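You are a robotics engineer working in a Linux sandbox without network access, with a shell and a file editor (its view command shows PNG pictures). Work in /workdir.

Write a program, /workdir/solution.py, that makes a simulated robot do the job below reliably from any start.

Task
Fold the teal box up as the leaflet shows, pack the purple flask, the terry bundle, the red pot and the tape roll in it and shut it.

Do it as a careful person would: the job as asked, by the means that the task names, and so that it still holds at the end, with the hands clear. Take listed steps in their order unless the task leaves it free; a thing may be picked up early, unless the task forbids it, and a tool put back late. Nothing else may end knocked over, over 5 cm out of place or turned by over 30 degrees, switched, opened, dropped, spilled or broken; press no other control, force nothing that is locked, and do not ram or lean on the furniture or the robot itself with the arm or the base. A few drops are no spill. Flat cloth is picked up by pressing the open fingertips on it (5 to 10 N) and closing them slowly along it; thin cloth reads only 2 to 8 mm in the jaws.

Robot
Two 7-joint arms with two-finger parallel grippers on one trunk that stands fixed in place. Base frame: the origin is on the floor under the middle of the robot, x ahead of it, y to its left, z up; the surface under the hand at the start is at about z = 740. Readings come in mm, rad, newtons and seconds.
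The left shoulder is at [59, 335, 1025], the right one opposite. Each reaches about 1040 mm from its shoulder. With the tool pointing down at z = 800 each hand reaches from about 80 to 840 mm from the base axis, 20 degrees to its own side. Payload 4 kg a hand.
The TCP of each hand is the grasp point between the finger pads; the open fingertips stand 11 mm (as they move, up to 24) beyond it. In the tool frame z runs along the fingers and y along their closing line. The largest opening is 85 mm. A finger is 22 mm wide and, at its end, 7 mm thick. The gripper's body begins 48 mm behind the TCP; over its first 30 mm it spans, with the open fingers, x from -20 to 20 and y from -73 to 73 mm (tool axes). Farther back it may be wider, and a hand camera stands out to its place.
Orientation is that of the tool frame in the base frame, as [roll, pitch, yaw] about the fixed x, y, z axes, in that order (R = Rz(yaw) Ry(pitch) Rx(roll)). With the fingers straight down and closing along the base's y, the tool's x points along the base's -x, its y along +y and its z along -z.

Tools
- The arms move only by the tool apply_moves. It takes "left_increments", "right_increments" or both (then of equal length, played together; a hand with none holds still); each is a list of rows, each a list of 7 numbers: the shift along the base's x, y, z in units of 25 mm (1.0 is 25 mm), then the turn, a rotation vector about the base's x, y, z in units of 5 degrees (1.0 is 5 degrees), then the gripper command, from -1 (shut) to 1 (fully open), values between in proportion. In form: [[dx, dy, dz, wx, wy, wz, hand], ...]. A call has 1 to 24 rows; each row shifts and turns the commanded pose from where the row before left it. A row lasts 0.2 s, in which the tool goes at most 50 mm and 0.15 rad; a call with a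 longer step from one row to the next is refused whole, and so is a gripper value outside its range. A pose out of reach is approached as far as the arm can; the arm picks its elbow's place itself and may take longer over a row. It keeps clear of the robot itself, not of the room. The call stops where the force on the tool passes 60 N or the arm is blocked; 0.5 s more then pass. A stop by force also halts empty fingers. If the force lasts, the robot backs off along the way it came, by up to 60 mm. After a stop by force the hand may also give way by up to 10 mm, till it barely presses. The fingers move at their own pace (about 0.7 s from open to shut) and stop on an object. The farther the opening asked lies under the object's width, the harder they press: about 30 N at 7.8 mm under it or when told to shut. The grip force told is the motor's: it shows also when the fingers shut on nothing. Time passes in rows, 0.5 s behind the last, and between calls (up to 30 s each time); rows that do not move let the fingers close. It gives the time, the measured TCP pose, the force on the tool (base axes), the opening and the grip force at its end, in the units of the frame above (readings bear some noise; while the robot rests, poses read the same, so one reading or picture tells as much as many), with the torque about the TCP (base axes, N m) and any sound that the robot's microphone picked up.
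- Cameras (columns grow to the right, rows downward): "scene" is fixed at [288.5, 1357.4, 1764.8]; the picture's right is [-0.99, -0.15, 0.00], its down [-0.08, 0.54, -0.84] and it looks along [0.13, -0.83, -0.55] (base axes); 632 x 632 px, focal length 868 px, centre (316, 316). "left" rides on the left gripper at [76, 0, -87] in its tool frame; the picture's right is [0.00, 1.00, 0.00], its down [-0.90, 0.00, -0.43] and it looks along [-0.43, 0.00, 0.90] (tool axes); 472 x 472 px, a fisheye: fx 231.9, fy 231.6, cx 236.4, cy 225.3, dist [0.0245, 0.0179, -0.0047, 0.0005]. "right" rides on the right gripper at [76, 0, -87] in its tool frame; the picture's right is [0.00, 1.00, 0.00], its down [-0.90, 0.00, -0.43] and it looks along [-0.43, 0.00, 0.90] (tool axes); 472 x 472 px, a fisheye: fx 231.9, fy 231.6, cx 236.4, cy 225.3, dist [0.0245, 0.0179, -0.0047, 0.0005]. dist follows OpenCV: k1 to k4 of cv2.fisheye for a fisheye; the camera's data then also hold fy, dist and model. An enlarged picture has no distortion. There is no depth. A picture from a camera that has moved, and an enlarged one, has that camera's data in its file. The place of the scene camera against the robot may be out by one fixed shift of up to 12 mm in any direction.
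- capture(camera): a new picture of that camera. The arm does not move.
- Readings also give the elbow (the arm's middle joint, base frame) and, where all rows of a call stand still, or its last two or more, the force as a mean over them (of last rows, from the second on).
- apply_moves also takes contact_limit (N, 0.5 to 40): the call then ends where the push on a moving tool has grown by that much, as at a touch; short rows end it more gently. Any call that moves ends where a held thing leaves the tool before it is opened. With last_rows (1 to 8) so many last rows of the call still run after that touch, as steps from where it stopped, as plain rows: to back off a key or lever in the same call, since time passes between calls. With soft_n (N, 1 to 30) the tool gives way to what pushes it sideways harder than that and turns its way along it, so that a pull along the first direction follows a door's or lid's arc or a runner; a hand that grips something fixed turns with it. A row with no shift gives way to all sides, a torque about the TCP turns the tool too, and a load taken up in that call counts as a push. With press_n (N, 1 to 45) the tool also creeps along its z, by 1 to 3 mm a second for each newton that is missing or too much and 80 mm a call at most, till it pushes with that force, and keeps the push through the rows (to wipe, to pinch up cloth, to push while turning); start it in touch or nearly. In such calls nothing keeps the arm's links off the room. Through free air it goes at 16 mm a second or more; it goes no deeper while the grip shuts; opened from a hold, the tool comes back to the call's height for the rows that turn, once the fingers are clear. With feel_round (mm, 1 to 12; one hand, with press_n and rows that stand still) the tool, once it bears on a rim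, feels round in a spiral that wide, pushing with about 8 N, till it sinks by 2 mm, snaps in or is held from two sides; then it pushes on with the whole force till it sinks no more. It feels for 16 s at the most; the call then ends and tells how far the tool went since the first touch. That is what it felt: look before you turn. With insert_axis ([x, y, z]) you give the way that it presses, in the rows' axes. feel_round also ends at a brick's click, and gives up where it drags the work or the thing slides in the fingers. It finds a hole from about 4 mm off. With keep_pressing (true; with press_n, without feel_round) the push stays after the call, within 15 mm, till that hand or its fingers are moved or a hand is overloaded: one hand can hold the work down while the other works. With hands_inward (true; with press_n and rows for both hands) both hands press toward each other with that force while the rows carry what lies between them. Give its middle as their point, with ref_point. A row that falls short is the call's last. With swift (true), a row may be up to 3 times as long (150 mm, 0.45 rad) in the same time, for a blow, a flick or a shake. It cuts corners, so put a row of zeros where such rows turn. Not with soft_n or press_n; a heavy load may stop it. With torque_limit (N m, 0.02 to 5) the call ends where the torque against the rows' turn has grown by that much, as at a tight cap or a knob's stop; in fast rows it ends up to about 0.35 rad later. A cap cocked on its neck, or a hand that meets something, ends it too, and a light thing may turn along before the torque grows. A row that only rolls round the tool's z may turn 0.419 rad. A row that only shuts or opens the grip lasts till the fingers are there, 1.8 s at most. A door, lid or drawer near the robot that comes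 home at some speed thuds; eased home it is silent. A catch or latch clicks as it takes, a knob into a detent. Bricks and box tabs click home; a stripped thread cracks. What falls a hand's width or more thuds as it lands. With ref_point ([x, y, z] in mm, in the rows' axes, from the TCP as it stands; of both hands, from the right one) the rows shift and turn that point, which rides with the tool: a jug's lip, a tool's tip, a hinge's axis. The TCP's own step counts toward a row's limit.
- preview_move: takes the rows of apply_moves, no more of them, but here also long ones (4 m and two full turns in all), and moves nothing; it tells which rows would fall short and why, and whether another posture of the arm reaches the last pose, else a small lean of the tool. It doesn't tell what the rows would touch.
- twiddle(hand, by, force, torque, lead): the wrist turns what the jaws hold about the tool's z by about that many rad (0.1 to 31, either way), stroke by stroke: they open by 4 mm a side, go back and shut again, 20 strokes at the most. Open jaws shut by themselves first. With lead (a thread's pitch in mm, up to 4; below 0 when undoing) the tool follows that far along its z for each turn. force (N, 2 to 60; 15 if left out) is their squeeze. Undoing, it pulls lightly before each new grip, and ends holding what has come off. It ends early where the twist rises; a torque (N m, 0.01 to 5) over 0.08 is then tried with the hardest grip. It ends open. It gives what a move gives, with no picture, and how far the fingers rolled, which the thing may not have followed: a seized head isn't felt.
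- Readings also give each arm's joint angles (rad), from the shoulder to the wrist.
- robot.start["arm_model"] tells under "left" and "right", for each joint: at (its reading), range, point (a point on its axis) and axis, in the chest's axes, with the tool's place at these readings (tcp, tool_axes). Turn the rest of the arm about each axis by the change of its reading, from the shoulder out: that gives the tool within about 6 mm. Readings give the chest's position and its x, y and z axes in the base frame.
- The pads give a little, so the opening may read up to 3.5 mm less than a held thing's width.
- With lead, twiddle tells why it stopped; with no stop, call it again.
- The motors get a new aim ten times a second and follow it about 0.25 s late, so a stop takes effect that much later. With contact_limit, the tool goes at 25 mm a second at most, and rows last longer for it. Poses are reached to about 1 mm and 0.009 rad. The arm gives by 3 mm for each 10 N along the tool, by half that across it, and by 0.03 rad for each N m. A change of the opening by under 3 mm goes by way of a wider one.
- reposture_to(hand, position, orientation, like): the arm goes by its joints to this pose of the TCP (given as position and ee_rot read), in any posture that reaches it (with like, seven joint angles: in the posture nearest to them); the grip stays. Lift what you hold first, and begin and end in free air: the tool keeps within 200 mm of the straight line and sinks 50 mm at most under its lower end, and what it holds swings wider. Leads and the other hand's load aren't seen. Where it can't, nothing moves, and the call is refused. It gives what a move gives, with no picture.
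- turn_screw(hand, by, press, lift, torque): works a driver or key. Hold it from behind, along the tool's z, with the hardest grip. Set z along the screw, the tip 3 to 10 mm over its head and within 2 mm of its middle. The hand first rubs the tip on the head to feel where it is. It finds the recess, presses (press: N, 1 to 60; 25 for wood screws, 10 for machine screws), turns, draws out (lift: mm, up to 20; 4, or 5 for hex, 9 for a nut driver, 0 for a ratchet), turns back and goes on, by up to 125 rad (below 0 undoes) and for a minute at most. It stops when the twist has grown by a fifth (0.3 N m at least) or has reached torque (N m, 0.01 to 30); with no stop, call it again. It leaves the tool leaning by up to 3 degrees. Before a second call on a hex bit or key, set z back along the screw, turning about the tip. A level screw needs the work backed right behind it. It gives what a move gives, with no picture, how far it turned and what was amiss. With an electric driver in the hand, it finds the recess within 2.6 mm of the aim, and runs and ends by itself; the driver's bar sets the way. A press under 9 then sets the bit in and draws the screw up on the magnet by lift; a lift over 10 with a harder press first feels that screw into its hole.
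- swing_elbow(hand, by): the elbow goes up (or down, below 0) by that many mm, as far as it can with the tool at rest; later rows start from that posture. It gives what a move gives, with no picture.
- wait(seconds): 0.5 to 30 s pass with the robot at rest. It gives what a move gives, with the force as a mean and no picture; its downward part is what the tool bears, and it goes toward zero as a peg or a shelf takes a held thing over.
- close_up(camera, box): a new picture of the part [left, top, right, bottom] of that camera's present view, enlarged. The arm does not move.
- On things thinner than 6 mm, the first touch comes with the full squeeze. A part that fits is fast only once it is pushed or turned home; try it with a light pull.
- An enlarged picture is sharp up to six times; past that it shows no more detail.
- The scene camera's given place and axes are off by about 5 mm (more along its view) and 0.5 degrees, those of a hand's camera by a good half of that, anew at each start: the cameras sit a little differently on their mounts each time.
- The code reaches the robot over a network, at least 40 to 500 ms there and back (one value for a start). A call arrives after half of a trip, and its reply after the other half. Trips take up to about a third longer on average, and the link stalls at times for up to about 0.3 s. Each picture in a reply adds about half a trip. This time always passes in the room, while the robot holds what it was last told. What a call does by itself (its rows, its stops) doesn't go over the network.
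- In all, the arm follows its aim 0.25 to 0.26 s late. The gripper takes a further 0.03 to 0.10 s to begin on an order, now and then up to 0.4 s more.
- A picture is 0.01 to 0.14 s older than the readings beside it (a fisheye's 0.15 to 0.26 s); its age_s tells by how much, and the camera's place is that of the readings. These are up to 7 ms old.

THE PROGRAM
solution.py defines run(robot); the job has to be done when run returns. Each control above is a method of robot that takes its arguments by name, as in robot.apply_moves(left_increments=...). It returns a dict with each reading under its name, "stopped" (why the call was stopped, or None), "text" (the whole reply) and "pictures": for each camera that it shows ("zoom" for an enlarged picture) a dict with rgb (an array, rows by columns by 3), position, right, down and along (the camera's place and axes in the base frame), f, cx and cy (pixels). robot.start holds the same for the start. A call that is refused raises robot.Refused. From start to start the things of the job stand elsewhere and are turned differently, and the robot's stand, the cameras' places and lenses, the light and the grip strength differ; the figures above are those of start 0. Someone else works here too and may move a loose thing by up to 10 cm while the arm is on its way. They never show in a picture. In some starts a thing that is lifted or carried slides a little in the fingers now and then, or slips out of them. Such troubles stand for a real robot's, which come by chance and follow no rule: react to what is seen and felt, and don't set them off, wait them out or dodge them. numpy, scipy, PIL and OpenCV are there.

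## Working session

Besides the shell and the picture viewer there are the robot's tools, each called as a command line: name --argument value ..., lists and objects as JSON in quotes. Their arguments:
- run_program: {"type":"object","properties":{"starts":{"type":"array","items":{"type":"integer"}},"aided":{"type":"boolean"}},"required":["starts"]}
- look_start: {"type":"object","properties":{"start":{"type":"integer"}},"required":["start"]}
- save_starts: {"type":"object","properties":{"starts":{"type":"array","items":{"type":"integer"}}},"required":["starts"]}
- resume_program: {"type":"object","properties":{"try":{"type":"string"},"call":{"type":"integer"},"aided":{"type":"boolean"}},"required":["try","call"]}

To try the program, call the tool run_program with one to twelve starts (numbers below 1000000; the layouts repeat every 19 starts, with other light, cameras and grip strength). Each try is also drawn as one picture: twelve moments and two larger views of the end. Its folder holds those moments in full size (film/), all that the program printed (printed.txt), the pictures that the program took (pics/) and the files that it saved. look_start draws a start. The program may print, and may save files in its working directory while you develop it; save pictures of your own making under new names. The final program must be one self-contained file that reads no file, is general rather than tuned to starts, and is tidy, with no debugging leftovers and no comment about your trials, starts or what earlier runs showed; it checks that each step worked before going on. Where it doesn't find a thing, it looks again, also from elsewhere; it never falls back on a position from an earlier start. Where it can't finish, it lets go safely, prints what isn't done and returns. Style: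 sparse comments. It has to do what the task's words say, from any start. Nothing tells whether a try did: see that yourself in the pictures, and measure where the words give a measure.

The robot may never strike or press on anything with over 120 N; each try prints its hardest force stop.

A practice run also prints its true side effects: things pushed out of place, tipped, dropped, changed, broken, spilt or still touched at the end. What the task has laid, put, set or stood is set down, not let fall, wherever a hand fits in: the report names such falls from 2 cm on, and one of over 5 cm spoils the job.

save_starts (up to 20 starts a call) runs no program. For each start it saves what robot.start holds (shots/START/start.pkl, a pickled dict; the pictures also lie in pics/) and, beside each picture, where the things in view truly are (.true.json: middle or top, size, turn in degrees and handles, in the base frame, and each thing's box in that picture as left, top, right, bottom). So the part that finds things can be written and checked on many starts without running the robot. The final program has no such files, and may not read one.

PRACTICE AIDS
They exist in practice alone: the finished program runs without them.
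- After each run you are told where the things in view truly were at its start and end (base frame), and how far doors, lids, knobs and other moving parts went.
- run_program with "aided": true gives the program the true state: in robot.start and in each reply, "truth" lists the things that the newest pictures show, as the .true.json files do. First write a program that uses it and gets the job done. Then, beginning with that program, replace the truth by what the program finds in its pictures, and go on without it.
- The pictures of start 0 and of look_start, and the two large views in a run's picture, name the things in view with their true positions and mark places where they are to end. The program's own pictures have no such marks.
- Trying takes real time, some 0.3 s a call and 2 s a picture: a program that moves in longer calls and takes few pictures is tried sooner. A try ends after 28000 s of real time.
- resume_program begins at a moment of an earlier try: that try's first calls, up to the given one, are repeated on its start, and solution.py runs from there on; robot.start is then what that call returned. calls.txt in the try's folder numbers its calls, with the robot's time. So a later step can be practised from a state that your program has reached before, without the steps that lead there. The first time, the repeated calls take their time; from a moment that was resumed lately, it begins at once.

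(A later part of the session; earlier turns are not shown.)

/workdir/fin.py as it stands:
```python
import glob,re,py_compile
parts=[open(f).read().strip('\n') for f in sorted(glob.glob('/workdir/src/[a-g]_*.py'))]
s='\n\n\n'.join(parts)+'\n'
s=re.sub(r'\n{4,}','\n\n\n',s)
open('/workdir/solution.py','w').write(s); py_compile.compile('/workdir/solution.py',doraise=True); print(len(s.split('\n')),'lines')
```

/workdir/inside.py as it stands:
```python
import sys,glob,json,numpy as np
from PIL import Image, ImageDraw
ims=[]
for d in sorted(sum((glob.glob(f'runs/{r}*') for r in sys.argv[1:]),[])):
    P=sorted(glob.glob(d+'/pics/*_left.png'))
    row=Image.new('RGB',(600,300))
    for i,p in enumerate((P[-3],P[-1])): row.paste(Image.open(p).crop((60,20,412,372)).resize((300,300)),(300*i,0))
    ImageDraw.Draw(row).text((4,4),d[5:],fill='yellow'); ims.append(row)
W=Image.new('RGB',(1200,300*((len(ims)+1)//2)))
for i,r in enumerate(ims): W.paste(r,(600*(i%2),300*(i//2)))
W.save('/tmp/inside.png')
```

run_program --starts '[410,411,412,413,414,415,416,417,418,428]'

```text
start 410: the program ran to its end; ended at 951 s after 444 calls; force stops 0; side effects: none; picture: runs/077_start410/film.png
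truly, at the start (base frame, mm): teal box middle [541.0, -89.0, 741.0], turned 161.0 degrees; purple flask middle [488.0, 136.0, 753.0], turned 100.0 degrees; teal box inside top [540.0, -90.0, 743.0], turned 161.0 degrees; terry bundle middle [354.0, 205.0, 754.0], turned -90.0 degrees; red pot middle [579.0, 208.0, 752.0], turned -47.0 degrees; tape roll middle [672.0, 198.0, 749.0], turned -126.0 degrees; teal box back wall middle [504.0, -197.0, 741.0], turned to -0.0 degrees (shut 90.0, open 0.0); teal box left side middle [645.0, -124.0, 741.0], turned to 0.0 degrees (shut 90.0, open 0.0); teal box right side middle [437.0, -53.0, 741.0], turned to 0.0 degrees (shut 90.0, open 0.0); teal box left back ear middle [608.0, -232.0, 741.0], turned to 0.0 degrees (shut 90.0, open 0.0); teal box right back ear middle [401.0, -162.0, 741.0], turned to 0.0 degrees (shut 90.0, open 0.0); teal box front wall middle [578.0, 20.0, 741.0], turned to -0.0 degrees (shut 90.0, open 0.0); teal box lid middle [469.0, -301.0, 741.0], turned to 0.0 degrees (shut 90.0, open 0.0); teal box wall top middle [587.0, 47.0, 741.0], turned to -0.0 degrees (shut 90.0, open 0.0); teal box left front ear middle [682.0, -15.0, 741.0], turned to -0.0 degrees (shut 90.0, open 0.0); teal box right front ear middle [474.0, 55.0, 741.0], turned to -0.0 degrees (shut 90.0, open 0.0)
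truly, at the end (base frame, mm): teal box wall top middle [454.0, -64.0, 792.0], turned to 92.0 degrees (shut 90.0, open 0.0); teal box front wall middle [454.0, -61.0, 767.0], turned to 89.5 degrees (shut 90.0, open 0.0); teal box lid flap middle [452.0, -72.0, 768.0], turned to 85.3 degrees (shut 90.0, open 0.0); teal box inner wall middle [453.0, -67.0, 767.0], turned to 88.5 degrees (shut 90.0, open 0.0); teal box lid middle [435.0, -155.0, 791.0], turned to 93.1 degrees (shut 90.0, open 0.0); teal box right lid wing middle [357.0, -136.0, 771.0], turned to 87.9 degrees (shut 90.0, open 0.0); teal box right side middle [354.0, -131.0, 767.0], turned to 89.4 degrees (shut 90.0, open 0.0); teal box left lid wing middle [514.0, -168.0, 771.0], turned to 87.9 degrees (shut 90.0, open 0.0); teal box left side middle [519.0, -166.0, 767.0], turned to 89.4 degrees (shut 90.0, open 0.0); teal box back wall middle [418.0, -236.0, 767.0], turned to 88.0 degrees (shut 90.0, open 0.0)
truly, parts that move: teal box back wall turns from 90 (shut) to 0 (open) degrees: -0 at the start, -0.1 to 90.5 on the way, 88 at the end; teal box left side turns from 90 (shut) to 0 (open) degrees: 0 at the start, 0 to 144.8 on the way, 89.4 at the end; teal box right side turns from 90 (shut) to 0 (open) degrees: 0 at the start, 0 to 143.9 on the way, 89.4 at the end; teal box left back ear turns from 90 (shut) to 0 (open) degrees: 0 at the start, -24 to 164.8 on the way, 89.6 at the end; teal box right back ear turns from 90 (shut) to 0 (open) degrees: 0 at the start, -21.5 to 166.9 on the way, 90.8 at the end; teal box front wall turns from 90 (shut) to 0 (open) degrees: -0 at the start, -0 to 90.7 on the way, 89.5 at the end; teal box lid turns from 90 (shut) to 0 (open) degrees: 0 at the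 start, -3 to 93.1 on the way, 93.1 at the end; teal box wall top turns from 90 (shut) to 0 (open) degrees: -0 at the start, -1 to 97.6 on the way, 92 at the end
Trouble with "pack the terry bundle": the terry bundle is not between the fingers
Trouble with "pack the terry bundle": the terry bundle has slipped out of the fingers
The box is folded, packed and shut.

start 411: the program ran to its end; ended at 948 s after 422 calls; force stops 0; side effects: none; picture: runs/077_start411/film.png
truly, at the start (base frame, mm): teal box middle [461.0, -161.0, 741.0], turned -161.0 degrees; purple flask middle [389.0, 127.0, 753.0], turned 168.0 degrees; teal box inside top [461.0, -162.0, 743.0], turned -161.0 degrees; terry bundle middle [435.0, 247.0, 754.0], turned -177.0 degrees; red pot middle [671.0, 134.0, 752.0], turned -79.0 degrees; tape roll middle [685.0, 50.0, 749.0], turned 111.0 degrees; teal box back wall middle [499.0, -269.0, 741.0], turned to -0.0 degrees (shut 90.0, open 0.0); teal box left back ear middle [602.0, -233.0, 741.0], turned to 0.0 degrees (shut 90.0, open 0.0); teal box left side middle [564.0, -125.0, 741.0], turned to 0.0 degrees (shut 90.0, open 0.0); teal box right back ear middle [395.0, -305.0, 741.0], turned to 0.0 degrees (shut 90.0, open 0.0); teal box right side middle [357.0, -197.0, 741.0], turned to 0.0 degrees (shut 90.0, open 0.0); teal box lid middle [535.0, -373.0, 741.0], turned to 0.0 degrees (shut 90.0, open 0.0); teal box left front ear middle [526.0, -16.0, 741.0], turned to -0.0 degrees (shut 90.0, open 0.0); teal box inner wall middle [404.0, 2.0, 741.0], turned to -0.0 degrees (shut 90.0, open 0.0); teal box left lid wing middle [630.0, -343.0, 741.0], turned to 0.0 degrees (shut 90.0, open 0.0); teal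 box front wall middle [423.0, -52.0, 741.0], turned to -0.0 degrees (shut 90.0, open 0.0)
truly, at the end (base frame, mm): teal box wall top middle [441.0, -54.0, 792.0], turned to 94.6 degrees (shut 90.0, open 0.0); teal box front wall middle [442.0, -50.0, 767.0], turned to 89.5 degrees (shut 90.0, open 0.0); teal box lid flap middle [439.0, -61.0, 768.0], turned to 84.9 degrees (shut 90.0, open 0.0); teal box inner wall middle [440.0, -57.0, 767.0], turned to 85.7 degrees (shut 90.0, open 0.0); teal box lid middle [423.0, -145.0, 791.0], turned to 93.6 degrees (shut 90.0, open 0.0); teal box right lid wing middle [345.0, -126.0, 771.0], turned to 88.0 degrees (shut 90.0, open 0.0); teal box right side middle [342.0, -121.0, 767.0], turned to 89.8 degrees (shut 90.0, open 0.0); teal box left lid wing middle [502.0, -158.0, 771.0], turned to 88.0 degrees (shut 90.0, open 0.0); teal box left side middle [506.0, -154.0, 767.0], turned to 89.8 degrees (shut 90.0, open 0.0); teal box back wall middle [406.0, -226.0, 767.0], turned to 87.7 degrees (shut 90.0, open 0.0)
truly, parts that move: teal box back wall turns from 90 (shut) to 0 (open) degrees: -0 at the start, -0.2 to 90.5 on the way, 87.7 at the end; teal box left back ear turns from 90 (shut) to 0 (open) degrees: 0 at the start, -19.5 to 165.3 on the way, 89.9 at the end; teal box left side turns from 90 (shut) to 0 (open) degrees: 0 at the start, 0 to 143.2 on the way, 89.8 at the end; teal box right back ear turns from 90 (shut) to 0 (open) degrees: 0 at the start, -26.4 to 165.3 on the way, 89.5 at the end; teal box right side turns from 90 (shut) to 0 (open) degrees: 0 at the start, 0 to 145.7 on the way, 89.8 at the end; teal box lid turns from 90 (shut) to 0 (open) degrees: 0 at the start, -4.8 to 93.6 on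 the way, 93.6 at the end; teal box left front ear turns from 90 (shut) to 0 (open) degrees: -0 at the start, -19.6 to 163.7 on the way, 89.6 at the end; teal box inner wall turns from 90 (shut) to 0 (open) degrees: -0 at the start, -1.1 to 109.6 on the way, 85.7 at the end
Trouble with "pack the tape roll": the tape roll has slipped out of the fingers
The box is folded, packed and shut.

start 412: the program ran to its end; ended at 834 s after 391 calls; force stops 0; side effects: none; picture: runs/077_start412/film.png
truly, at the start (base frame, mm): teal box middle [376.0, -163.0, 741.0], turned 166.0 degrees; purple flask middle [336.0, 170.0, 753.0], turned 112.0 degrees; teal box inside top [375.0, -164.0, 743.0], turned 166.0 degrees; terry bundle middle [458.0, 256.0, 754.0], turned -126.0 degrees; red pot middle [485.0, 157.0, 752.0], turned -33.0 degrees; tape roll middle [638.0, 148.0, 749.0], turned 150.0 degrees; teal box left side middle [482.0, -189.0, 741.0], turned to 0.0 degrees (shut 90.0, open 0.0); teal box left front ear middle [510.0, -78.0, 741.0], turned to -0.0 degrees (shut 90.0, open 0.0); leaflet middle [733.0, -165.0, 873.0], turned -94.0 degrees; teal box left back ear middle [454.0, -300.0, 741.0], turned to 0.0 degrees (shut 90.0, open 0.0); teal box front wall middle [404.0, -51.0, 741.0], turned to -0.0 degrees (shut 90.0, open 0.0); teal box wall top middle [411.0, -23.0, 741.0], turned to -0.0 degrees (shut 90.0, open 0.0); teal box back wall middle [348.0, -274.0, 741.0], turned to -0.0 degrees (shut 90.0, open 0.0); teal box inner wall middle [418.0, 4.0, 741.0], turned to -0.0 degrees (shut 90.0, open 0.0); teal box right side middle [269.0, -136.0, 741.0], turned to 0.0 degrees (shut 90.0, open 0.0); teal box left lid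 wing middle [417.0, -408.0, 741.0], turned to 0.0 degrees (shut 90.0, open 0.0)
truly, at the end (base frame, mm): teal box wall top middle [390.0, -22.0, 792.0], turned to 91.8 degrees (shut 90.0, open 0.0); teal box front wall middle [390.0, -19.0, 767.0], turned to 89.5 degrees (shut 90.0, open 0.0); teal box inner wall middle [389.0, -25.0, 767.0], turned to 88.7 degrees (shut 90.0, open 0.0); teal box lid flap middle [389.0, -29.0, 767.0], turned to 86.5 degrees (shut 90.0, open 0.0); teal box lid middle [384.0, -113.0, 790.0], turned to 92.2 degrees (shut 90.0, open 0.0); teal box right lid wing middle [304.0, -105.0, 770.0], turned to 87.9 degrees (shut 90.0, open 0.0); teal box right side middle [300.0, -102.0, 767.0], turned to 89.4 degrees (shut 90.0, open 0.0); teal box left lid wing middle [464.0, -115.0, 770.0], turned to 87.9 degrees (shut 90.0, open 0.0); teal box left side middle [468.0, -113.0, 767.0], turned to 89.4 degrees (shut 90.0, open 0.0); teal box back wall middle [379.0, -197.0, 767.0], turned to 89.4 degrees (shut 90.0, open 0.0)
truly, parts that move: teal box left side turns from 90 (shut) to 0 (open) degrees: 0 at the start, 0 to 144.3 on the way, 89.4 at the end; teal box left front ear turns from 90 (shut) to 0 (open) degrees: -0 at the start, -22.6 to 163.4 on the way, 89.6 at the end; teal box left back ear turns from 90 (shut) to 0 (open) degrees: 0 at the start, -22.6 to 165.7 on the way, 89.7 at the end; teal box front wall turns from 90 (shut) to 0 (open) degrees: -0 at the start, -0 to 90.6 on the way, 89.5 at the end; teal box wall top turns from 90 (shut) to 0 (open) degrees: -0 at the start, -1.4 to 98 on the way, 91.8 at the end; teal box back wall turns from 90 (shut) to 0 (open) degrees: -0 at the start, -0.3 to 90.5 on the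 way, 89.4 at the end; teal box inner wall turns from 90 (shut) to 0 (open) degrees: -0 at the start, -1.2 to 109.7 on the way, 88.7 at the end; teal box right side turns from 90 (shut) to 0 (open) degrees: 0 at the start, 0 to 146.1 on the way, 89.4 at the end
The box is folded, packed and shut.

start 413: the program ran to its end; ended at 832 s after 382 calls; force stops 0; side effects: none; picture: runs/077_start413/film.png
truly, at the start (base frame, mm): teal box middle [516.0, -210.0, 741.0], turned 162.0 degrees; purple flask middle [435.0, 125.0, 753.0], turned 70.0 degrees; teal box inside top [515.0, -212.0, 743.0], turned 162.0 degrees; terry bundle middle [527.0, 107.0, 754.0], turned 5.0 degrees; red pot middle [620.0, 85.0, 752.0], turned -69.0 degrees; tape roll middle [553.0, 259.0, 749.0], turned 80.0 degrees; teal box right front ear middle [446.0, -68.0, 741.0], turned to -0.0 degrees (shut 90.0, open 0.0); teal box right side middle [411.0, -177.0, 741.0], turned to 0.0 degrees (shut 90.0, open 0.0); teal box front wall middle [550.0, -101.0, 741.0], turned to -0.0 degrees (shut 90.0, open 0.0); teal box wall top middle [559.0, -73.0, 741.0], turned to -0.0 degrees (shut 90.0, open 0.0); teal box inner wall middle [568.0, -46.0, 741.0], turned to -0.0 degrees (shut 90.0, open 0.0); teal box right back ear middle [377.0, -286.0, 741.0], turned to 0.0 degrees (shut 90.0, open 0.0); teal box back wall middle [481.0, -320.0, 741.0], turned to -0.0 degrees (shut 90.0, open 0.0); teal box left front ear middle [655.0, -134.0, 741.0], turned to -0.0 degrees (shut 90.0, open 0.0); teal box left side middle [620.0, -243.0, 741.0], turned to 0.0 degrees (shut 90.0, open 0.0); teal box left back ear middle [586.0, -352.0, 741.0], turned to 0.0 degrees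 (shut 90.0, open 0.0)
truly, at the end (base frame, mm): teal box wall top middle [479.0, -41.0, 792.0], turned to 94.0 degrees (shut 90.0, open 0.0); teal box front wall middle [480.0, -37.0, 767.0], turned to 89.5 degrees (shut 90.0, open 0.0); teal box inner wall middle [478.0, -44.0, 767.0], turned to 86.2 degrees (shut 90.0, open 0.0); teal box lid flap middle [478.0, -48.0, 766.0], turned to 84.6 degrees (shut 90.0, open 0.0); teal box lid middle [460.0, -132.0, 790.0], turned to 94.1 degrees (shut 90.0, open 0.0); teal box right lid wing middle [382.0, -113.0, 770.0], turned to 88.0 degrees (shut 90.0, open 0.0); teal box right side middle [379.0, -108.0, 767.0], turned to 89.7 degrees (shut 90.0, open 0.0); teal box left lid wing middle [540.0, -145.0, 770.0], turned to 88.0 degrees (shut 90.0, open 0.0); teal box left side middle [544.0, -142.0, 767.0], turned to 89.7 degrees (shut 90.0, open 0.0); teal box back wall middle [444.0, -213.0, 767.0], turned to 87.6 degrees (shut 90.0, open 0.0)
truly, parts that move: teal box right front ear turns from 90 (shut) to 0 (open) degrees: -0 at the start, -24.1 to 166 on the way, 89.6 at the end; teal box right side turns from 90 (shut) to 0 (open) degrees: 0 at the start, 0 to 144.8 on the way, 89.7 at the end; teal box front wall turns from 90 (shut) to 0 (open) degrees: -0 at the start, -0 to 91 on the way, 89.5 at the end; teal box wall top turns from 90 (shut) to 0 (open) degrees: -0 at the start, -1.1 to 94.3 on the way, 94 at the end; teal box inner wall turns from 90 (shut) to 0 (open) degrees: -0 at the start, -1.1 to 114.3 on the way, 86.2 at the end; teal box right back ear turns from 90 (shut) to 0 (open) degrees: 0 at the start, -24 to 171.4 on the way, 90.8 at the end; teal box back wall turns from 90 (shut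) to 0 (open) degrees: -0 at the start, -0.1 to 90.5 on the way, 87.6 at the end; teal box left front ear turns from 90 (shut) to 0 (open) degrees: -0 at the start, -16.8 to 163.9 on the way, 89.6 at the end
The box is folded, packed and shut.

start 414: the program ran to its end; ended at 965 s after 422 calls; force stops 0; side effects: none; picture: runs/077_start414/film.png
truly, at the start (base frame, mm): teal box middle [595.0, -126.0, 741.0], turned 178.0 degrees; purple flask middle [437.0, 296.0, 753.0], turned 34.0 degrees; teal box inside top [595.0, -128.0, 743.0], turned 178.0 degrees; terry bundle middle [636.0, 150.0, 754.0], turned -86.0 degrees; red pot middle [750.0, 150.0, 752.0], turned 53.0 degrees; tape roll middle [539.0, 164.0, 749.0], turned 115.0 degrees; teal box right side middle [486.0, -122.0, 741.0], turned to 0.0 degrees (shut 90.0, open 0.0); teal box right back ear middle [482.0, -236.0, 741.0], turned to 0.0 degrees (shut 90.0, open 0.0); teal box right front ear middle [491.0, -7.0, 741.0], turned to -0.0 degrees (shut 90.0, open 0.0); teal box back wall middle [591.0, -241.0, 741.0], turned to -0.0 degrees (shut 90.0, open 0.0); teal box front wall middle [600.0, -11.0, 741.0], turned to -0.0 degrees (shut 90.0, open 0.0); teal box right lid wing middle [487.0, -349.0, 741.0], turned to 0.0 degrees (shut 90.0, open 0.0); teal box wall top middle [601.0, 18.0, 741.0], turned to -0.0 degrees (shut 90.0, open 0.0); teal box inner wall middle [602.0, 46.0, 741.0], turned to 0.0 degrees (shut 90.0, open 0.0); teal box lid middle [587.0, -350.0, 741.0], turned to 0.0 degrees (shut 90.0, open 0.0); teal box left side middle [705.0, -130.0, 741.0], turned to 0.0 degrees (shut 90.0, open 0.0)
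truly, at the end (base frame, mm): teal box wall top middle [494.0, -24.0, 792.0], turned to 91.7 degrees (shut 90.0, open 0.0); teal box lid flap middle [493.0, -32.0, 769.0], turned to 85.4 degrees (shut 90.0, open 0.0); teal box front wall middle [495.0, -21.0, 767.0], turned to 89.5 degrees (shut 90.0, open 0.0); teal box inner wall middle [494.0, -27.0, 767.0], turned to 88.8 degrees (shut 90.0, open 0.0); teal box lid middle [476.0, -115.0, 791.0], turned to 93.0 degrees (shut 90.0, open 0.0); teal box right lid wing middle [398.0, -96.0, 771.0], turned to 87.9 degrees (shut 90.0, open 0.0); teal box right side middle [394.0, -92.0, 767.0], turned to 89.4 degrees (shut 90.0, open 0.0); teal box left lid wing middle [555.0, -128.0, 771.0], turned to 87.9 degrees (shut 90.0, open 0.0); teal box left side middle [560.0, -125.0, 767.0], turned to 89.4 degrees (shut 90.0, open 0.0); teal box back wall middle [459.0, -197.0, 767.0], turned to 87.8 degrees (shut 90.0, open 0.0)
truly, parts that move: teal box right side turns from 90 (shut) to 0 (open) degrees: 0 at the start, 0 to 145.1 on the way, 89.4 at the end; teal box right back ear turns from 90 (shut) to 0 (open) degrees: 0 at the start, -24.9 to 164.8 on the way, 89.5 at the end; teal box right front ear turns from 90 (shut) to 0 (open) degrees: -0 at the start, -24.9 to 162.5 on the way, 89.6 at the end; teal box back wall turns from 90 (shut) to 0 (open) degrees: -0 at the start, -0.1 to 90.5 on the way, 87.8 at the end; teal box front wall turns from 90 (shut) to 0 (open) degrees: -0 at the start, -0 to 90.3 on the way, 89.5 at the end; teal box right lid wing turns from 90 (shut) to 0 (open) degrees: 0 at the start, 0 to 144.6 on the way, 87.9 at the end; teal box wall top turns from 90 (shut) to 0 (open)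 degrees: -0 at the start, -0.3 to 97.6 on the way, 91.7 at the end; teal box inner wall turns from 90 (shut) to 0 (open) degrees: 0 at the start, -0.2 to 109.5 on the way, 88.8 at the end
Trouble with "pack the purple flask": the purple flask has slipped out of the fingers
The box is folded, packed and shut.

start 415: the program ran to its end; ended at 845 s after 399 calls; force stops 0; side effects: none; picture: runs/077_start415/film.png
truly, at the start (base frame, mm): teal box middle [475.0, -134.0, 741.0], turned 162.0 degrees; purple flask middle [482.0, 163.0, 753.0], turned -54.0 degrees; teal box inside top [475.0, -135.0, 743.0], turned 162.0 degrees; terry bundle middle [360.0, 98.0, 754.0], turned -3.0 degrees; red pot middle [655.0, 31.0, 752.0], turned 46.0 degrees; tape roll middle [574.0, 193.0, 749.0], turned 5.0 degrees; teal box left side middle [579.0, -167.0, 741.0], turned to -0.0 degrees (shut 90.0, open 0.0); teal box back wall middle [440.0, -243.0, 741.0], turned to -0.0 degrees (shut 90.0, open 0.0); teal box left back ear middle [544.0, -276.0, 741.0], turned to 0.0 degrees (shut 90.0, open 0.0); teal box front wall middle [511.0, -24.0, 741.0], turned to -0.0 degrees (shut 90.0, open 0.0); teal box inner wall middle [528.0, 30.0, 741.0], turned to -0.0 degrees (shut 90.0, open 0.0); teal box left front ear middle [615.0, -58.0, 741.0], turned to -0.0 degrees (shut 90.0, open 0.0); teal box right side middle [371.0, -100.0, 741.0], turned to 0.0 degrees (shut 90.0, open 0.0); teal box wall top middle [519.0, 3.0, 741.0], turned to -0.0 degrees (shut 90.0, open 0.0); teal box right front ear middle [406.0, 10.0, 741.0], turned to -0.0 degrees (shut 90.0, open 0.0); teal box right back ear middle [336.0, -208.0, 741.0], turned to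 0.0 degrees (shut 90.0, open 0.0)
truly, at the end (base frame, mm): teal box wall top middle [442.0, -57.0, 792.0], turned to 91.7 degrees (shut 90.0, open 0.0); teal box front wall middle [443.0, -54.0, 767.0], turned to 89.5 degrees (shut 90.0, open 0.0); teal box inner wall middle [442.0, -60.0, 767.0], turned to 88.8 degrees (shut 90.0, open 0.0); teal box lid flap middle [441.0, -64.0, 767.0], turned to 86.6 degrees (shut 90.0, open 0.0); teal box lid middle [424.0, -147.0, 790.0], turned to 92.1 degrees (shut 90.0, open 0.0); teal box right lid wing middle [346.0, -128.0, 770.0], turned to 87.9 degrees (shut 90.0, open 0.0); teal box right side middle [343.0, -125.0, 767.0], turned to 89.4 degrees (shut 90.0, open 0.0); teal box left lid wing middle [503.0, -160.0, 770.0], turned to 87.9 degrees (shut 90.0, open 0.0); teal box left side middle [508.0, -158.0, 767.0], turned to 89.4 degrees (shut 90.0, open 0.0); teal box back wall middle [407.0, -229.0, 767.0], turned to 89.5 degrees (shut 90.0, open 0.0)
truly, parts that move: teal box left side turns from 90 (shut) to 0 (open) degrees: -0 at the start, -0 to 142.5 on the way, 89.4 at the end; teal box back wall turns from 90 (shut) to 0 (open) degrees: -0 at the start, -0.2 to 90.5 on the way, 89.5 at the end; teal box left back ear turns from 90 (shut) to 0 (open) degrees: 0 at the start, -17.6 to 166.4 on the way, 89.6 at the end; teal box front wall turns from 90 (shut) to 0 (open) degrees: -0 at the start, -0 to 90.8 on the way, 89.5 at the end; teal box inner wall turns from 90 (shut) to 0 (open) degrees: -0 at the start, -1.5 to 109.5 on the way, 88.8 at the end; teal box left front ear turns from 90 (shut) to 0 (open) degrees: -0 at the start, -17.6 to 164.6 on the way, 89.6 at the end; teal box right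 side turns from 90 (shut) to 0 (open) degrees: 0 at the start, 0 to 143.3 on the way, 89.4 at the end; teal box wall top turns from 90 (shut) to 0 (open) degrees: -0 at the start, -1.4 to 97.2 on the way, 91.7 at the end
The box is folded, packed and shut.

start 416: the program ran to its end; ended at 820 s after 390 calls; force stops 0; side effects: none; picture: runs/077_start416/film.png
truly, at the start (base frame, mm): teal box middle [490.0, 14.0, 741.0], turned 151.0 degrees; purple flask middle [321.0, 290.0, 753.0], turned 136.0 degrees; teal box inside top [489.0, 12.0, 743.0], turned 151.0 degrees; terry bundle middle [434.0, 272.0, 754.0], turned -83.0 degrees; red pot middle [530.0, 347.0, 752.0], turned 58.0 degrees; tape roll middle [646.0, 223.0, 749.0], turned -110.0 degrees; teal box right back ear middle [339.0, -32.0, 741.0], turned to 0.0 degrees (shut 90.0, open 0.0); teal box right side middle [395.0, 68.0, 741.0], turned to 0.0 degrees (shut 90.0, open 0.0); teal box back wall middle [434.0, -86.0, 741.0], turned to -0.0 degrees (shut 90.0, open 0.0); teal box right lid wing middle [292.0, -136.0, 741.0], turned to 0.0 degrees (shut 90.0, open 0.0); teal box right front ear middle [452.0, 168.0, 741.0], turned to -0.0 degrees (shut 90.0, open 0.0); teal box lid middle [380.0, -182.0, 741.0], turned to 0.0 degrees (shut 90.0, open 0.0); teal box front wall middle [547.0, 113.0, 741.0], turned to -0.0 degrees (shut 90.0, open 0.0); teal box left back ear middle [529.0, -140.0, 741.0], turned to 0.0 degrees (shut 90.0, open 0.0); teal box left side middle [586.0, -40.0, 741.0], turned to 0.0 degrees (shut 90.0, open 0.0); teal box wall top middle [561.0, 139.0, 741.0], turned to -0.0 degrees (shut 90.0, open 0.0)
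truly, at the end (base frame, mm): teal box wall top middle [406.0, -52.0, 792.0], turned to 93.6 degrees (shut 90.0, open 0.0); teal box front wall middle [406.0, -48.0, 767.0], turned to 89.5 degrees (shut 90.0, open 0.0); teal box lid flap middle [405.0, -59.0, 768.0], turned to 84.7 degrees (shut 90.0, open 0.0); teal box inner wall middle [406.0, -55.0, 767.0], turned to 86.9 degrees (shut 90.0, open 0.0); teal box lid middle [393.0, -144.0, 791.0], turned to 93.7 degrees (shut 90.0, open 0.0); teal box right lid wing middle [314.0, -130.0, 771.0], turned to 87.9 degrees (shut 90.0, open 0.0); teal box right side middle [311.0, -125.0, 767.0], turned to 89.6 degrees (shut 90.0, open 0.0); teal box left lid wing middle [473.0, -152.0, 771.0], turned to 89.0 degrees (shut 90.0, open 0.0); teal box left side middle [478.0, -148.0, 767.0], turned to 89.6 degrees (shut 90.0, open 0.0); teal box back wall middle [382.0, -226.0, 767.0], turned to 87.6 degrees (shut 90.0, open 0.0)
truly, parts that move: teal box right back ear turns from 90 (shut) to 0 (open) degrees: 0 at the start, -23.7 to 165.8 on the way, 89.7 at the end; teal box right side turns from 90 (shut) to 0 (open) degrees: 0 at the start, 0 to 144.7 on the way, 89.6 at the end; teal box back wall turns from 90 (shut) to 0 (open) degrees: -0 at the start, -0.1 to 90.5 on the way, 87.6 at the end; teal box right lid wing turns from 90 (shut) to 0 (open) degrees: 0 at the start, -0.4 to 147.2 on the way, 87.9 at the end; teal box right front ear turns from 90 (shut) to 0 (open) degrees: -0 at the start, -23.8 to 165.4 on the way, 89.6 at the end; teal box lid turns from 90 (shut) to 0 (open) degrees: 0 at the start, -3 to 93.7 on the way, 93.7 at the end; teal box front wall turns from 90 (shut) to 0 (open) degrees: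 -0 at the start, -0 to 90.8 on the way, 89.5 at the end; teal box left back ear turns from 90 (shut) to 0 (open) degrees: 0 at the start, -17.2 to 166.6 on the way, 89.7 at the end
The box is folded, packed and shut.

start 417: the program ran to its end; ended at 874 s after 394 calls; force stops 0; side effects: none; picture: runs/077_start417/film.png
truly, at the start (base frame, mm): teal box middle [533.0, -150.0, 741.0], turned -179.0 degrees; purple flask middle [364.0, 53.0, 753.0], turned 164.0 degrees; teal box inside top [533.0, -152.0, 743.0], turned -179.0 degrees; terry bundle middle [497.0, 179.0, 754.0], turned 96.0 degrees; red pot middle [682.0, 116.0, 752.0], turned 55.0 degrees; tape roll middle [600.0, 145.0, 749.0], turned 68.0 degrees; teal box back wall middle [536.0, -265.0, 741.0], turned to -0.0 degrees (shut 90.0, open 0.0); teal box right side middle [424.0, -153.0, 741.0], turned to 0.0 degrees (shut 90.0, open 0.0); teal box right back ear middle [427.0, -267.0, 741.0], turned to 0.0 degrees (shut 90.0, open 0.0); teal box left side middle [643.0, -147.0, 741.0], turned to 0.0 degrees (shut 90.0, open 0.0); teal box left back ear middle [646.0, -261.0, 741.0], turned to 0.0 degrees (shut 90.0, open 0.0); teal box front wall middle [530.0, -35.0, 741.0], turned to -0.0 degrees (shut 90.0, open 0.0); teal box lid middle [539.0, -374.0, 741.0], turned to 0.0 degrees (shut 90.0, open 0.0); teal box inner wall middle [529.0, 22.0, 741.0], turned to -0.0 degrees (shut 90.0, open 0.0); teal box right lid wing middle [440.0, -380.0, 741.0], turned to 0.0 degrees (shut 90.0, open 0.0); teal box right front ear middle [421.0, -38.0, 741.0], turned to -0.0 degrees (shut 90.0, open 0.0)
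truly, at the end (base frame, mm): teal box wall top middle [451.0, -57.0, 792.0], turned to 94.8 degrees (shut 90.0, open 0.0); teal box front wall middle [452.0, -54.0, 767.0], turned to 89.5 degrees (shut 90.0, open 0.0); teal box inner wall middle [450.0, -60.0, 767.0], turned to 85.6 degrees (shut 90.0, open 0.0); teal box lid flap middle [450.0, -65.0, 766.0], turned to 84.7 degrees (shut 90.0, open 0.0); teal box lid middle [434.0, -148.0, 790.0], turned to 93.7 degrees (shut 90.0, open 0.0); teal box right lid wing middle [355.0, -130.0, 770.0], turned to 88.0 degrees (shut 90.0, open 0.0); teal box right side middle [352.0, -126.0, 767.0], turned to 89.8 degrees (shut 90.0, open 0.0); teal box left lid wing middle [513.0, -161.0, 770.0], turned to 88.0 degrees (shut 90.0, open 0.0); teal box left side middle [517.0, -157.0, 767.0], turned to 89.8 degrees (shut 90.0, open 0.0); teal box back wall middle [418.0, -230.0, 767.0], turned to 88.1 degrees (shut 90.0, open 0.0); leaflet middle [794.0, -172.0, 873.0], turned -92.0 degrees
truly, parts that move: teal box back wall turns from 90 (shut) to 0 (open) degrees: -0 at the start, -0.2 to 90.5 on the way, 88.1 at the end; teal box right side turns from 90 (shut) to 0 (open) degrees: 0 at the start, 0 to 142.5 on the way, 89.8 at the end; teal box right back ear turns from 90 (shut) to 0 (open) degrees: 0 at the start, -17.9 to 165.7 on the way, 89.5 at the end; teal box left side turns from 90 (shut) to 0 (open) degrees: 0 at the start, 0 to 143.4 on the way, 89.8 at the end; teal box left back ear turns from 90 (shut) to 0 (open) degrees: 0 at the start, -20.1 to 164.2 on the way, 89.5 at the end; teal box front wall turns from 90 (shut) to 0 (open) degrees: -0 at the start, -0 to 90.8 on the way, 89.5 at the end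; teal box lid turns from 90 (shut) to 0 (open) degrees: 0 at the start, -3.1 to 93.7 on the way, 93.7 at the end; teal box inner wall turns from 90 (shut) to 0 (open) degrees: -0 at the start, -1.6 to 109.9 on the way, 85.6 at the end
The box is folded, packed and shut.

start 418: the program ran to its end; ended at 842 s after 391 calls; force stops 0; side effects: none; picture: runs/077_start418/film.png
truly, at the start (base frame, mm): teal box middle [414.0, -186.0, 741.0], turned -176.0 degrees; purple flask middle [436.0, 111.0, 753.0], turned 8.0 degrees; teal box inside top [414.0, -187.0, 743.0], turned -176.0 degrees; terry bundle middle [442.0, 252.0, 754.0], turned 179.0 degrees; red pot middle [566.0, 131.0, 752.0], turned 152.0 degrees; tape roll middle [775.0, 137.0, 749.0], turned 11.0 degrees; teal box front wall middle [406.0, -71.0, 741.0], turned to -0.0 degrees (shut 90.0, open 0.0); teal box wall top middle [403.0, -42.0, 741.0], turned to -0.0 degrees (shut 90.0, open 0.0); teal box left front ear middle [515.0, -63.0, 741.0], turned to -0.0 degrees (shut 90.0, open 0.0); teal box inner wall middle [401.0, -14.0, 741.0], turned to -0.0 degrees (shut 90.0, open 0.0); teal box left side middle [524.0, -177.0, 741.0], turned to 0.0 degrees (shut 90.0, open 0.0); teal box right front ear middle [296.0, -79.0, 741.0], turned to -0.0 degrees (shut 90.0, open 0.0); teal box right side middle [305.0, -194.0, 741.0], turned to -0.0 degrees (shut 90.0, open 0.0); teal box back wall middle [423.0, -300.0, 741.0], turned to -0.0 degrees (shut 90.0, open 0.0); teal box left back ear middle [532.0, -291.0, 741.0], turned to 0.0 degrees (shut 90.0, open 0.0); teal box right back ear middle [314.0, -308.0, 741.0], turned to 0.0 degrees (shut 90.0, open 0.0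)
truly, at the end (base frame, mm): teal box wall top middle [442.0, -60.0, 792.0], turned to 92.1 degrees (shut 90.0, open 0.0); teal box front wall middle [442.0, -57.0, 767.0], turned to 89.5 degrees (shut 90.0, open 0.0); teal box inner wall middle [441.0, -63.0, 767.0], turned to 88.4 degrees (shut 90.0, open 0.0); teal box lid flap middle [440.0, -67.0, 767.0], turned to 85.8 degrees (shut 90.0, open 0.0); teal box lid middle [423.0, -150.0, 790.0], turned to 92.7 degrees (shut 90.0, open 0.0); teal box right lid wing middle [345.0, -131.0, 770.0], turned to 87.9 degrees (shut 90.0, open 0.0); teal box right side middle [342.0, -127.0, 767.0], turned to 89.5 degrees (shut 90.0, open 0.0); teal box left lid wing middle [502.0, -163.0, 770.0], turned to 87.9 degrees (shut 90.0, open 0.0); teal box left side middle [507.0, -161.0, 767.0], turned to 89.5 degrees (shut 90.0, open 0.0); teal box back wall middle [406.0, -232.0, 767.0], turned to 88.9 degrees (shut 90.0, open 0.0); leaflet middle [784.0, -146.0, 873.0], turned -105.0 degrees
truly, parts that move: teal box front wall turns from 90 (shut) to 0 (open) degrees: -0 at the start, -0 to 90.6 on the way, 89.5 at the end; teal box wall top turns from 90 (shut) to 0 (open) degrees: -0 at the start, -1.2 to 97.5 on the way, 92.1 at the end; teal box left front ear turns from 90 (shut) to 0 (open) degrees: -0 at the start, -23.7 to 164 on the way, 89.6 at the end; teal box inner wall turns from 90 (shut) to 0 (open) degrees: -0 at the start, -1.2 to 107.8 on the way, 88.4 at the end; teal box left side turns from 90 (shut) to 0 (open) degrees: 0 at the start, 0 to 144.7 on the way, 89.5 at the end; teal box right front ear turns from 90 (shut) to 0 (open) degrees: -0 at the start, -24.5 to 165.2 on the way, 89.6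 at the end; teal box right side turns from 90 (shut) to 0 (open) degrees: -0 at the start, -0 to 145 on the way, 89.5 at the end; teal box back wall turns from 90 (shut) to 0 (open) degrees: -0 at the start, -0.2 to 90.5 on the way, 88.9 at the end
The box is folded, packed and shut.

start 428: the program ran to its end; ended at 889 s after 416 calls; force stops 0; side effects: none; picture: runs/077_start428/film.png
truly, at the start (base frame, mm): teal box middle [485.0, 11.0, 741.0], turned 159.0 degrees; purple flask middle [352.0, 357.0, 753.0], turned -148.0 degrees; teal box inside top [484.0, 10.0, 743.0], turned 159.0 degrees; terry bundle middle [356.0, 232.0, 754.0], turned 54.0 degrees; red pot middle [442.0, 289.0, 752.0], turned 76.0 degrees; tape roll middle [593.0, 379.0, 749.0], turned 27.0 degrees; teal box right side middle [383.0, 51.0, 741.0], turned to 0.0 degrees (shut 90.0, open 0.0); teal box right back ear middle [342.0, -56.0, 741.0], turned to 0.0 degrees (shut 90.0, open 0.0); teal box back wall middle [444.0, -96.0, 741.0], turned to -0.0 degrees (shut 90.0, open 0.0); teal box right front ear middle [424.0, 158.0, 741.0], turned to -0.0 degrees (shut 90.0, open 0.0); teal box front wall middle [526.0, 119.0, 741.0], turned to -0.0 degrees (shut 90.0, open 0.0); teal box right lid wing middle [311.0, -166.0, 741.0], turned to 0.0 degrees (shut 90.0, open 0.0); teal box wall top middle [536.0, 146.0, 741.0], turned to -0.0 degrees (shut 90.0, open 0.0); teal box lid middle [405.0, -198.0, 741.0], turned to 0.0 degrees (shut 90.0, open 0.0); teal box left side middle [587.0, -28.0, 741.0], turned to 0.0 degrees (shut 90.0, open 0.0); teal box left back ear middle [547.0, -134.0, 741.0], turned to 0.0 degrees (shut 90.0, open 0.0)
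truly, at the end (base frame, mm): teal box middle [392.0, -106.0, 741.0], turned 177.0 degrees; teal box wall top middle [397.0, -21.0, 793.0], turned to 89.1 degrees (shut 90.0, open 0.0); teal box front wall middle [397.0, -17.0, 767.0], turned to 89.5 degrees (shut 90.0, open 0.0); teal box inner wall middle [396.0, -24.0, 767.0], turned to 91.4 degrees (shut 90.0, open 0.0); teal box lid flap middle [396.0, -28.0, 767.0], turned to 86.3 degrees (shut 90.0, open 0.0); teal box lid middle [391.0, -112.0, 790.0], turned to 92.3 degrees (shut 90.0, open 0.0); teal box right lid wing middle [312.0, -105.0, 770.0], turned to 88.6 degrees (shut 90.0, open 0.0); teal box right side middle [307.0, -102.0, 767.0], turned to 89.4 degrees (shut 90.0, open 0.0); teal box left lid wing middle [472.0, -114.0, 770.0], turned to 88.0 degrees (shut 90.0, open 0.0); teal box left side middle [476.0, -111.0, 767.0], turned to 89.4 degrees (shut 90.0, open 0.0); teal box back wall middle [386.0, -196.0, 767.0], turned to 89.2 degrees (shut 90.0, open 0.0)
truly, parts that move: teal box right side turns from 90 (shut) to 0 (open) degrees: 0 at the start, 0 to 143.8 on the way, 89.4 at the end; teal box right back ear turns from 90 (shut) to 0 (open) degrees: 0 at the start, -21.2 to 165.1 on the way, 89.6 at the end; teal box back wall turns from 90 (shut) to 0 (open) degrees: -0 at the start, -0.2 to 90.5 on the way, 89.2 at the end; teal box right front ear turns from 90 (shut) to 0 (open) degrees: -0 at the start, -21.2 to 164.6 on the way, 89.6 at the end; teal box front wall turns from 90 (shut) to 0 (open) degrees: -0 at the start, -0.1 to 90.7 on the way, 89.5 at the end; teal box right lid wing turns from 90 (shut) to 0 (open) degrees: 0 at the start, 0 to 148.8 on the way, 88.6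 at the end; teal box wall top turns from 90 (shut) to 0 (open) degrees: -0 at the start, -0 to 97.8 on the way, 89.1 at the end; teal box lid turns from 90 (shut) to 0 (open) degrees: 0 at the start, -3 to 92.3 on the way, 92.3 at the end
Trouble with "fold the front wall": right hand out of reach, approached as far as the arm can
The box is folded, packed and shut.
```

```bash
cd /workdir && python3 inside.py 077 && python3 fin.py >/dev/null && md5sum solution.py && ls runs/077_start410 && diff -rq src src_v8; cat runs/077_start428/printed.txt; grep -n -i "reach\|thud" runs/077_start4*/calls.txt | cut -c1-260 | head
```

```text
7bf7fbb4d1a7c0d7a1c1678453c0ad74  solution.py
calls.txt
film
film.png
pics
printed.txt
solution.py
Trouble with "fold the front wall": right hand out of reach, approached as far as the arm can
The box is folded, packed and shut.
```

View /tmp/inside.png

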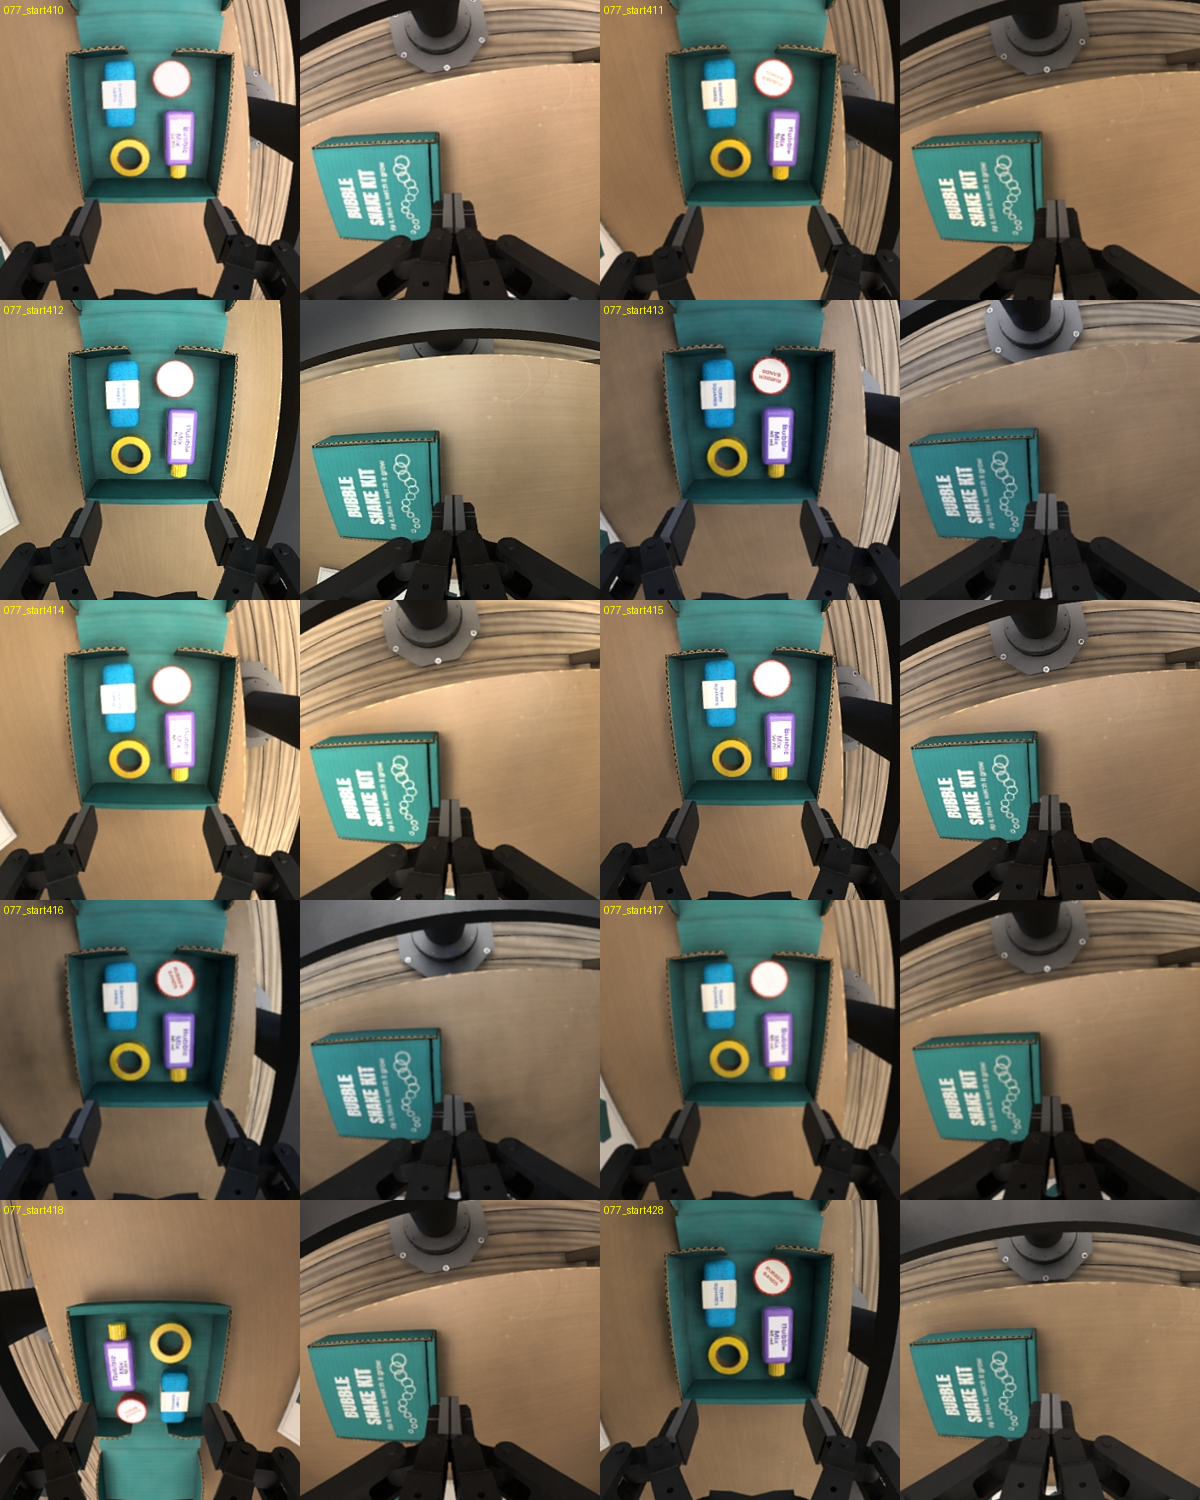

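```bash
cd /workdir && md5sum solution.py runs/077_start410/solution.py; cmp solution.py runs/077_start410/solution.py && echo same; ls runs | tail -15; python3 -m py_compile solution.py && echo compiles; wc -l solution.py; grep -n "open(\|pickle\|np.load\|imread\|truth" solution.py
```

```text
7bf7fbb4d1a7c0d7a1c1678453c0ad74  solution.py
7bf7fbb4d1a7c0d7a1c1678453c0ad74  runs/077_start410/solution.py
same
075_start305
075_start309
075_start312
075_start313
076_start312
077_start410
077_start411
077_start412
077_start413
077_start414
077_start415
077_start416
077_start417
077_start418
077_start428
compiles
1602 solution.py
```

```bash
cd /workdir && for d in runs/077_*; do echo "== $d"; cat $d/printed.txt | head -30; done
```

```text
== runs/077_start410
Trouble with "pack the terry bundle": the terry bundle is not between the fingers
Trouble with "pack the terry bundle": the terry bundle has slipped out of the fingers
The box is folded, packed and shut.
== runs/077_start411
Trouble with "pack the tape roll": the tape roll has slipped out of the fingers
The box is folded, packed and shut.
== runs/077_start412
The box is folded, packed and shut.
== runs/077_start413
The box is folded, packed and shut.
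== runs/077_start414
Trouble with "pack the purple flask": the purple flask has slipped out of the fingers
The box is folded, packed and shut.
== runs/077_start415
The box is folded, packed and shut.
== runs/077_start416
The box is folded, packed and shut.
== runs/077_start417
The box is folded, packed and shut.
== runs/077_start418
The box is folded, packed and shut.
== runs/077_start428
Trouble with "fold the front wall": right hand out of reach, approached as far as the arm can
The box is folded, packed and shut.
```

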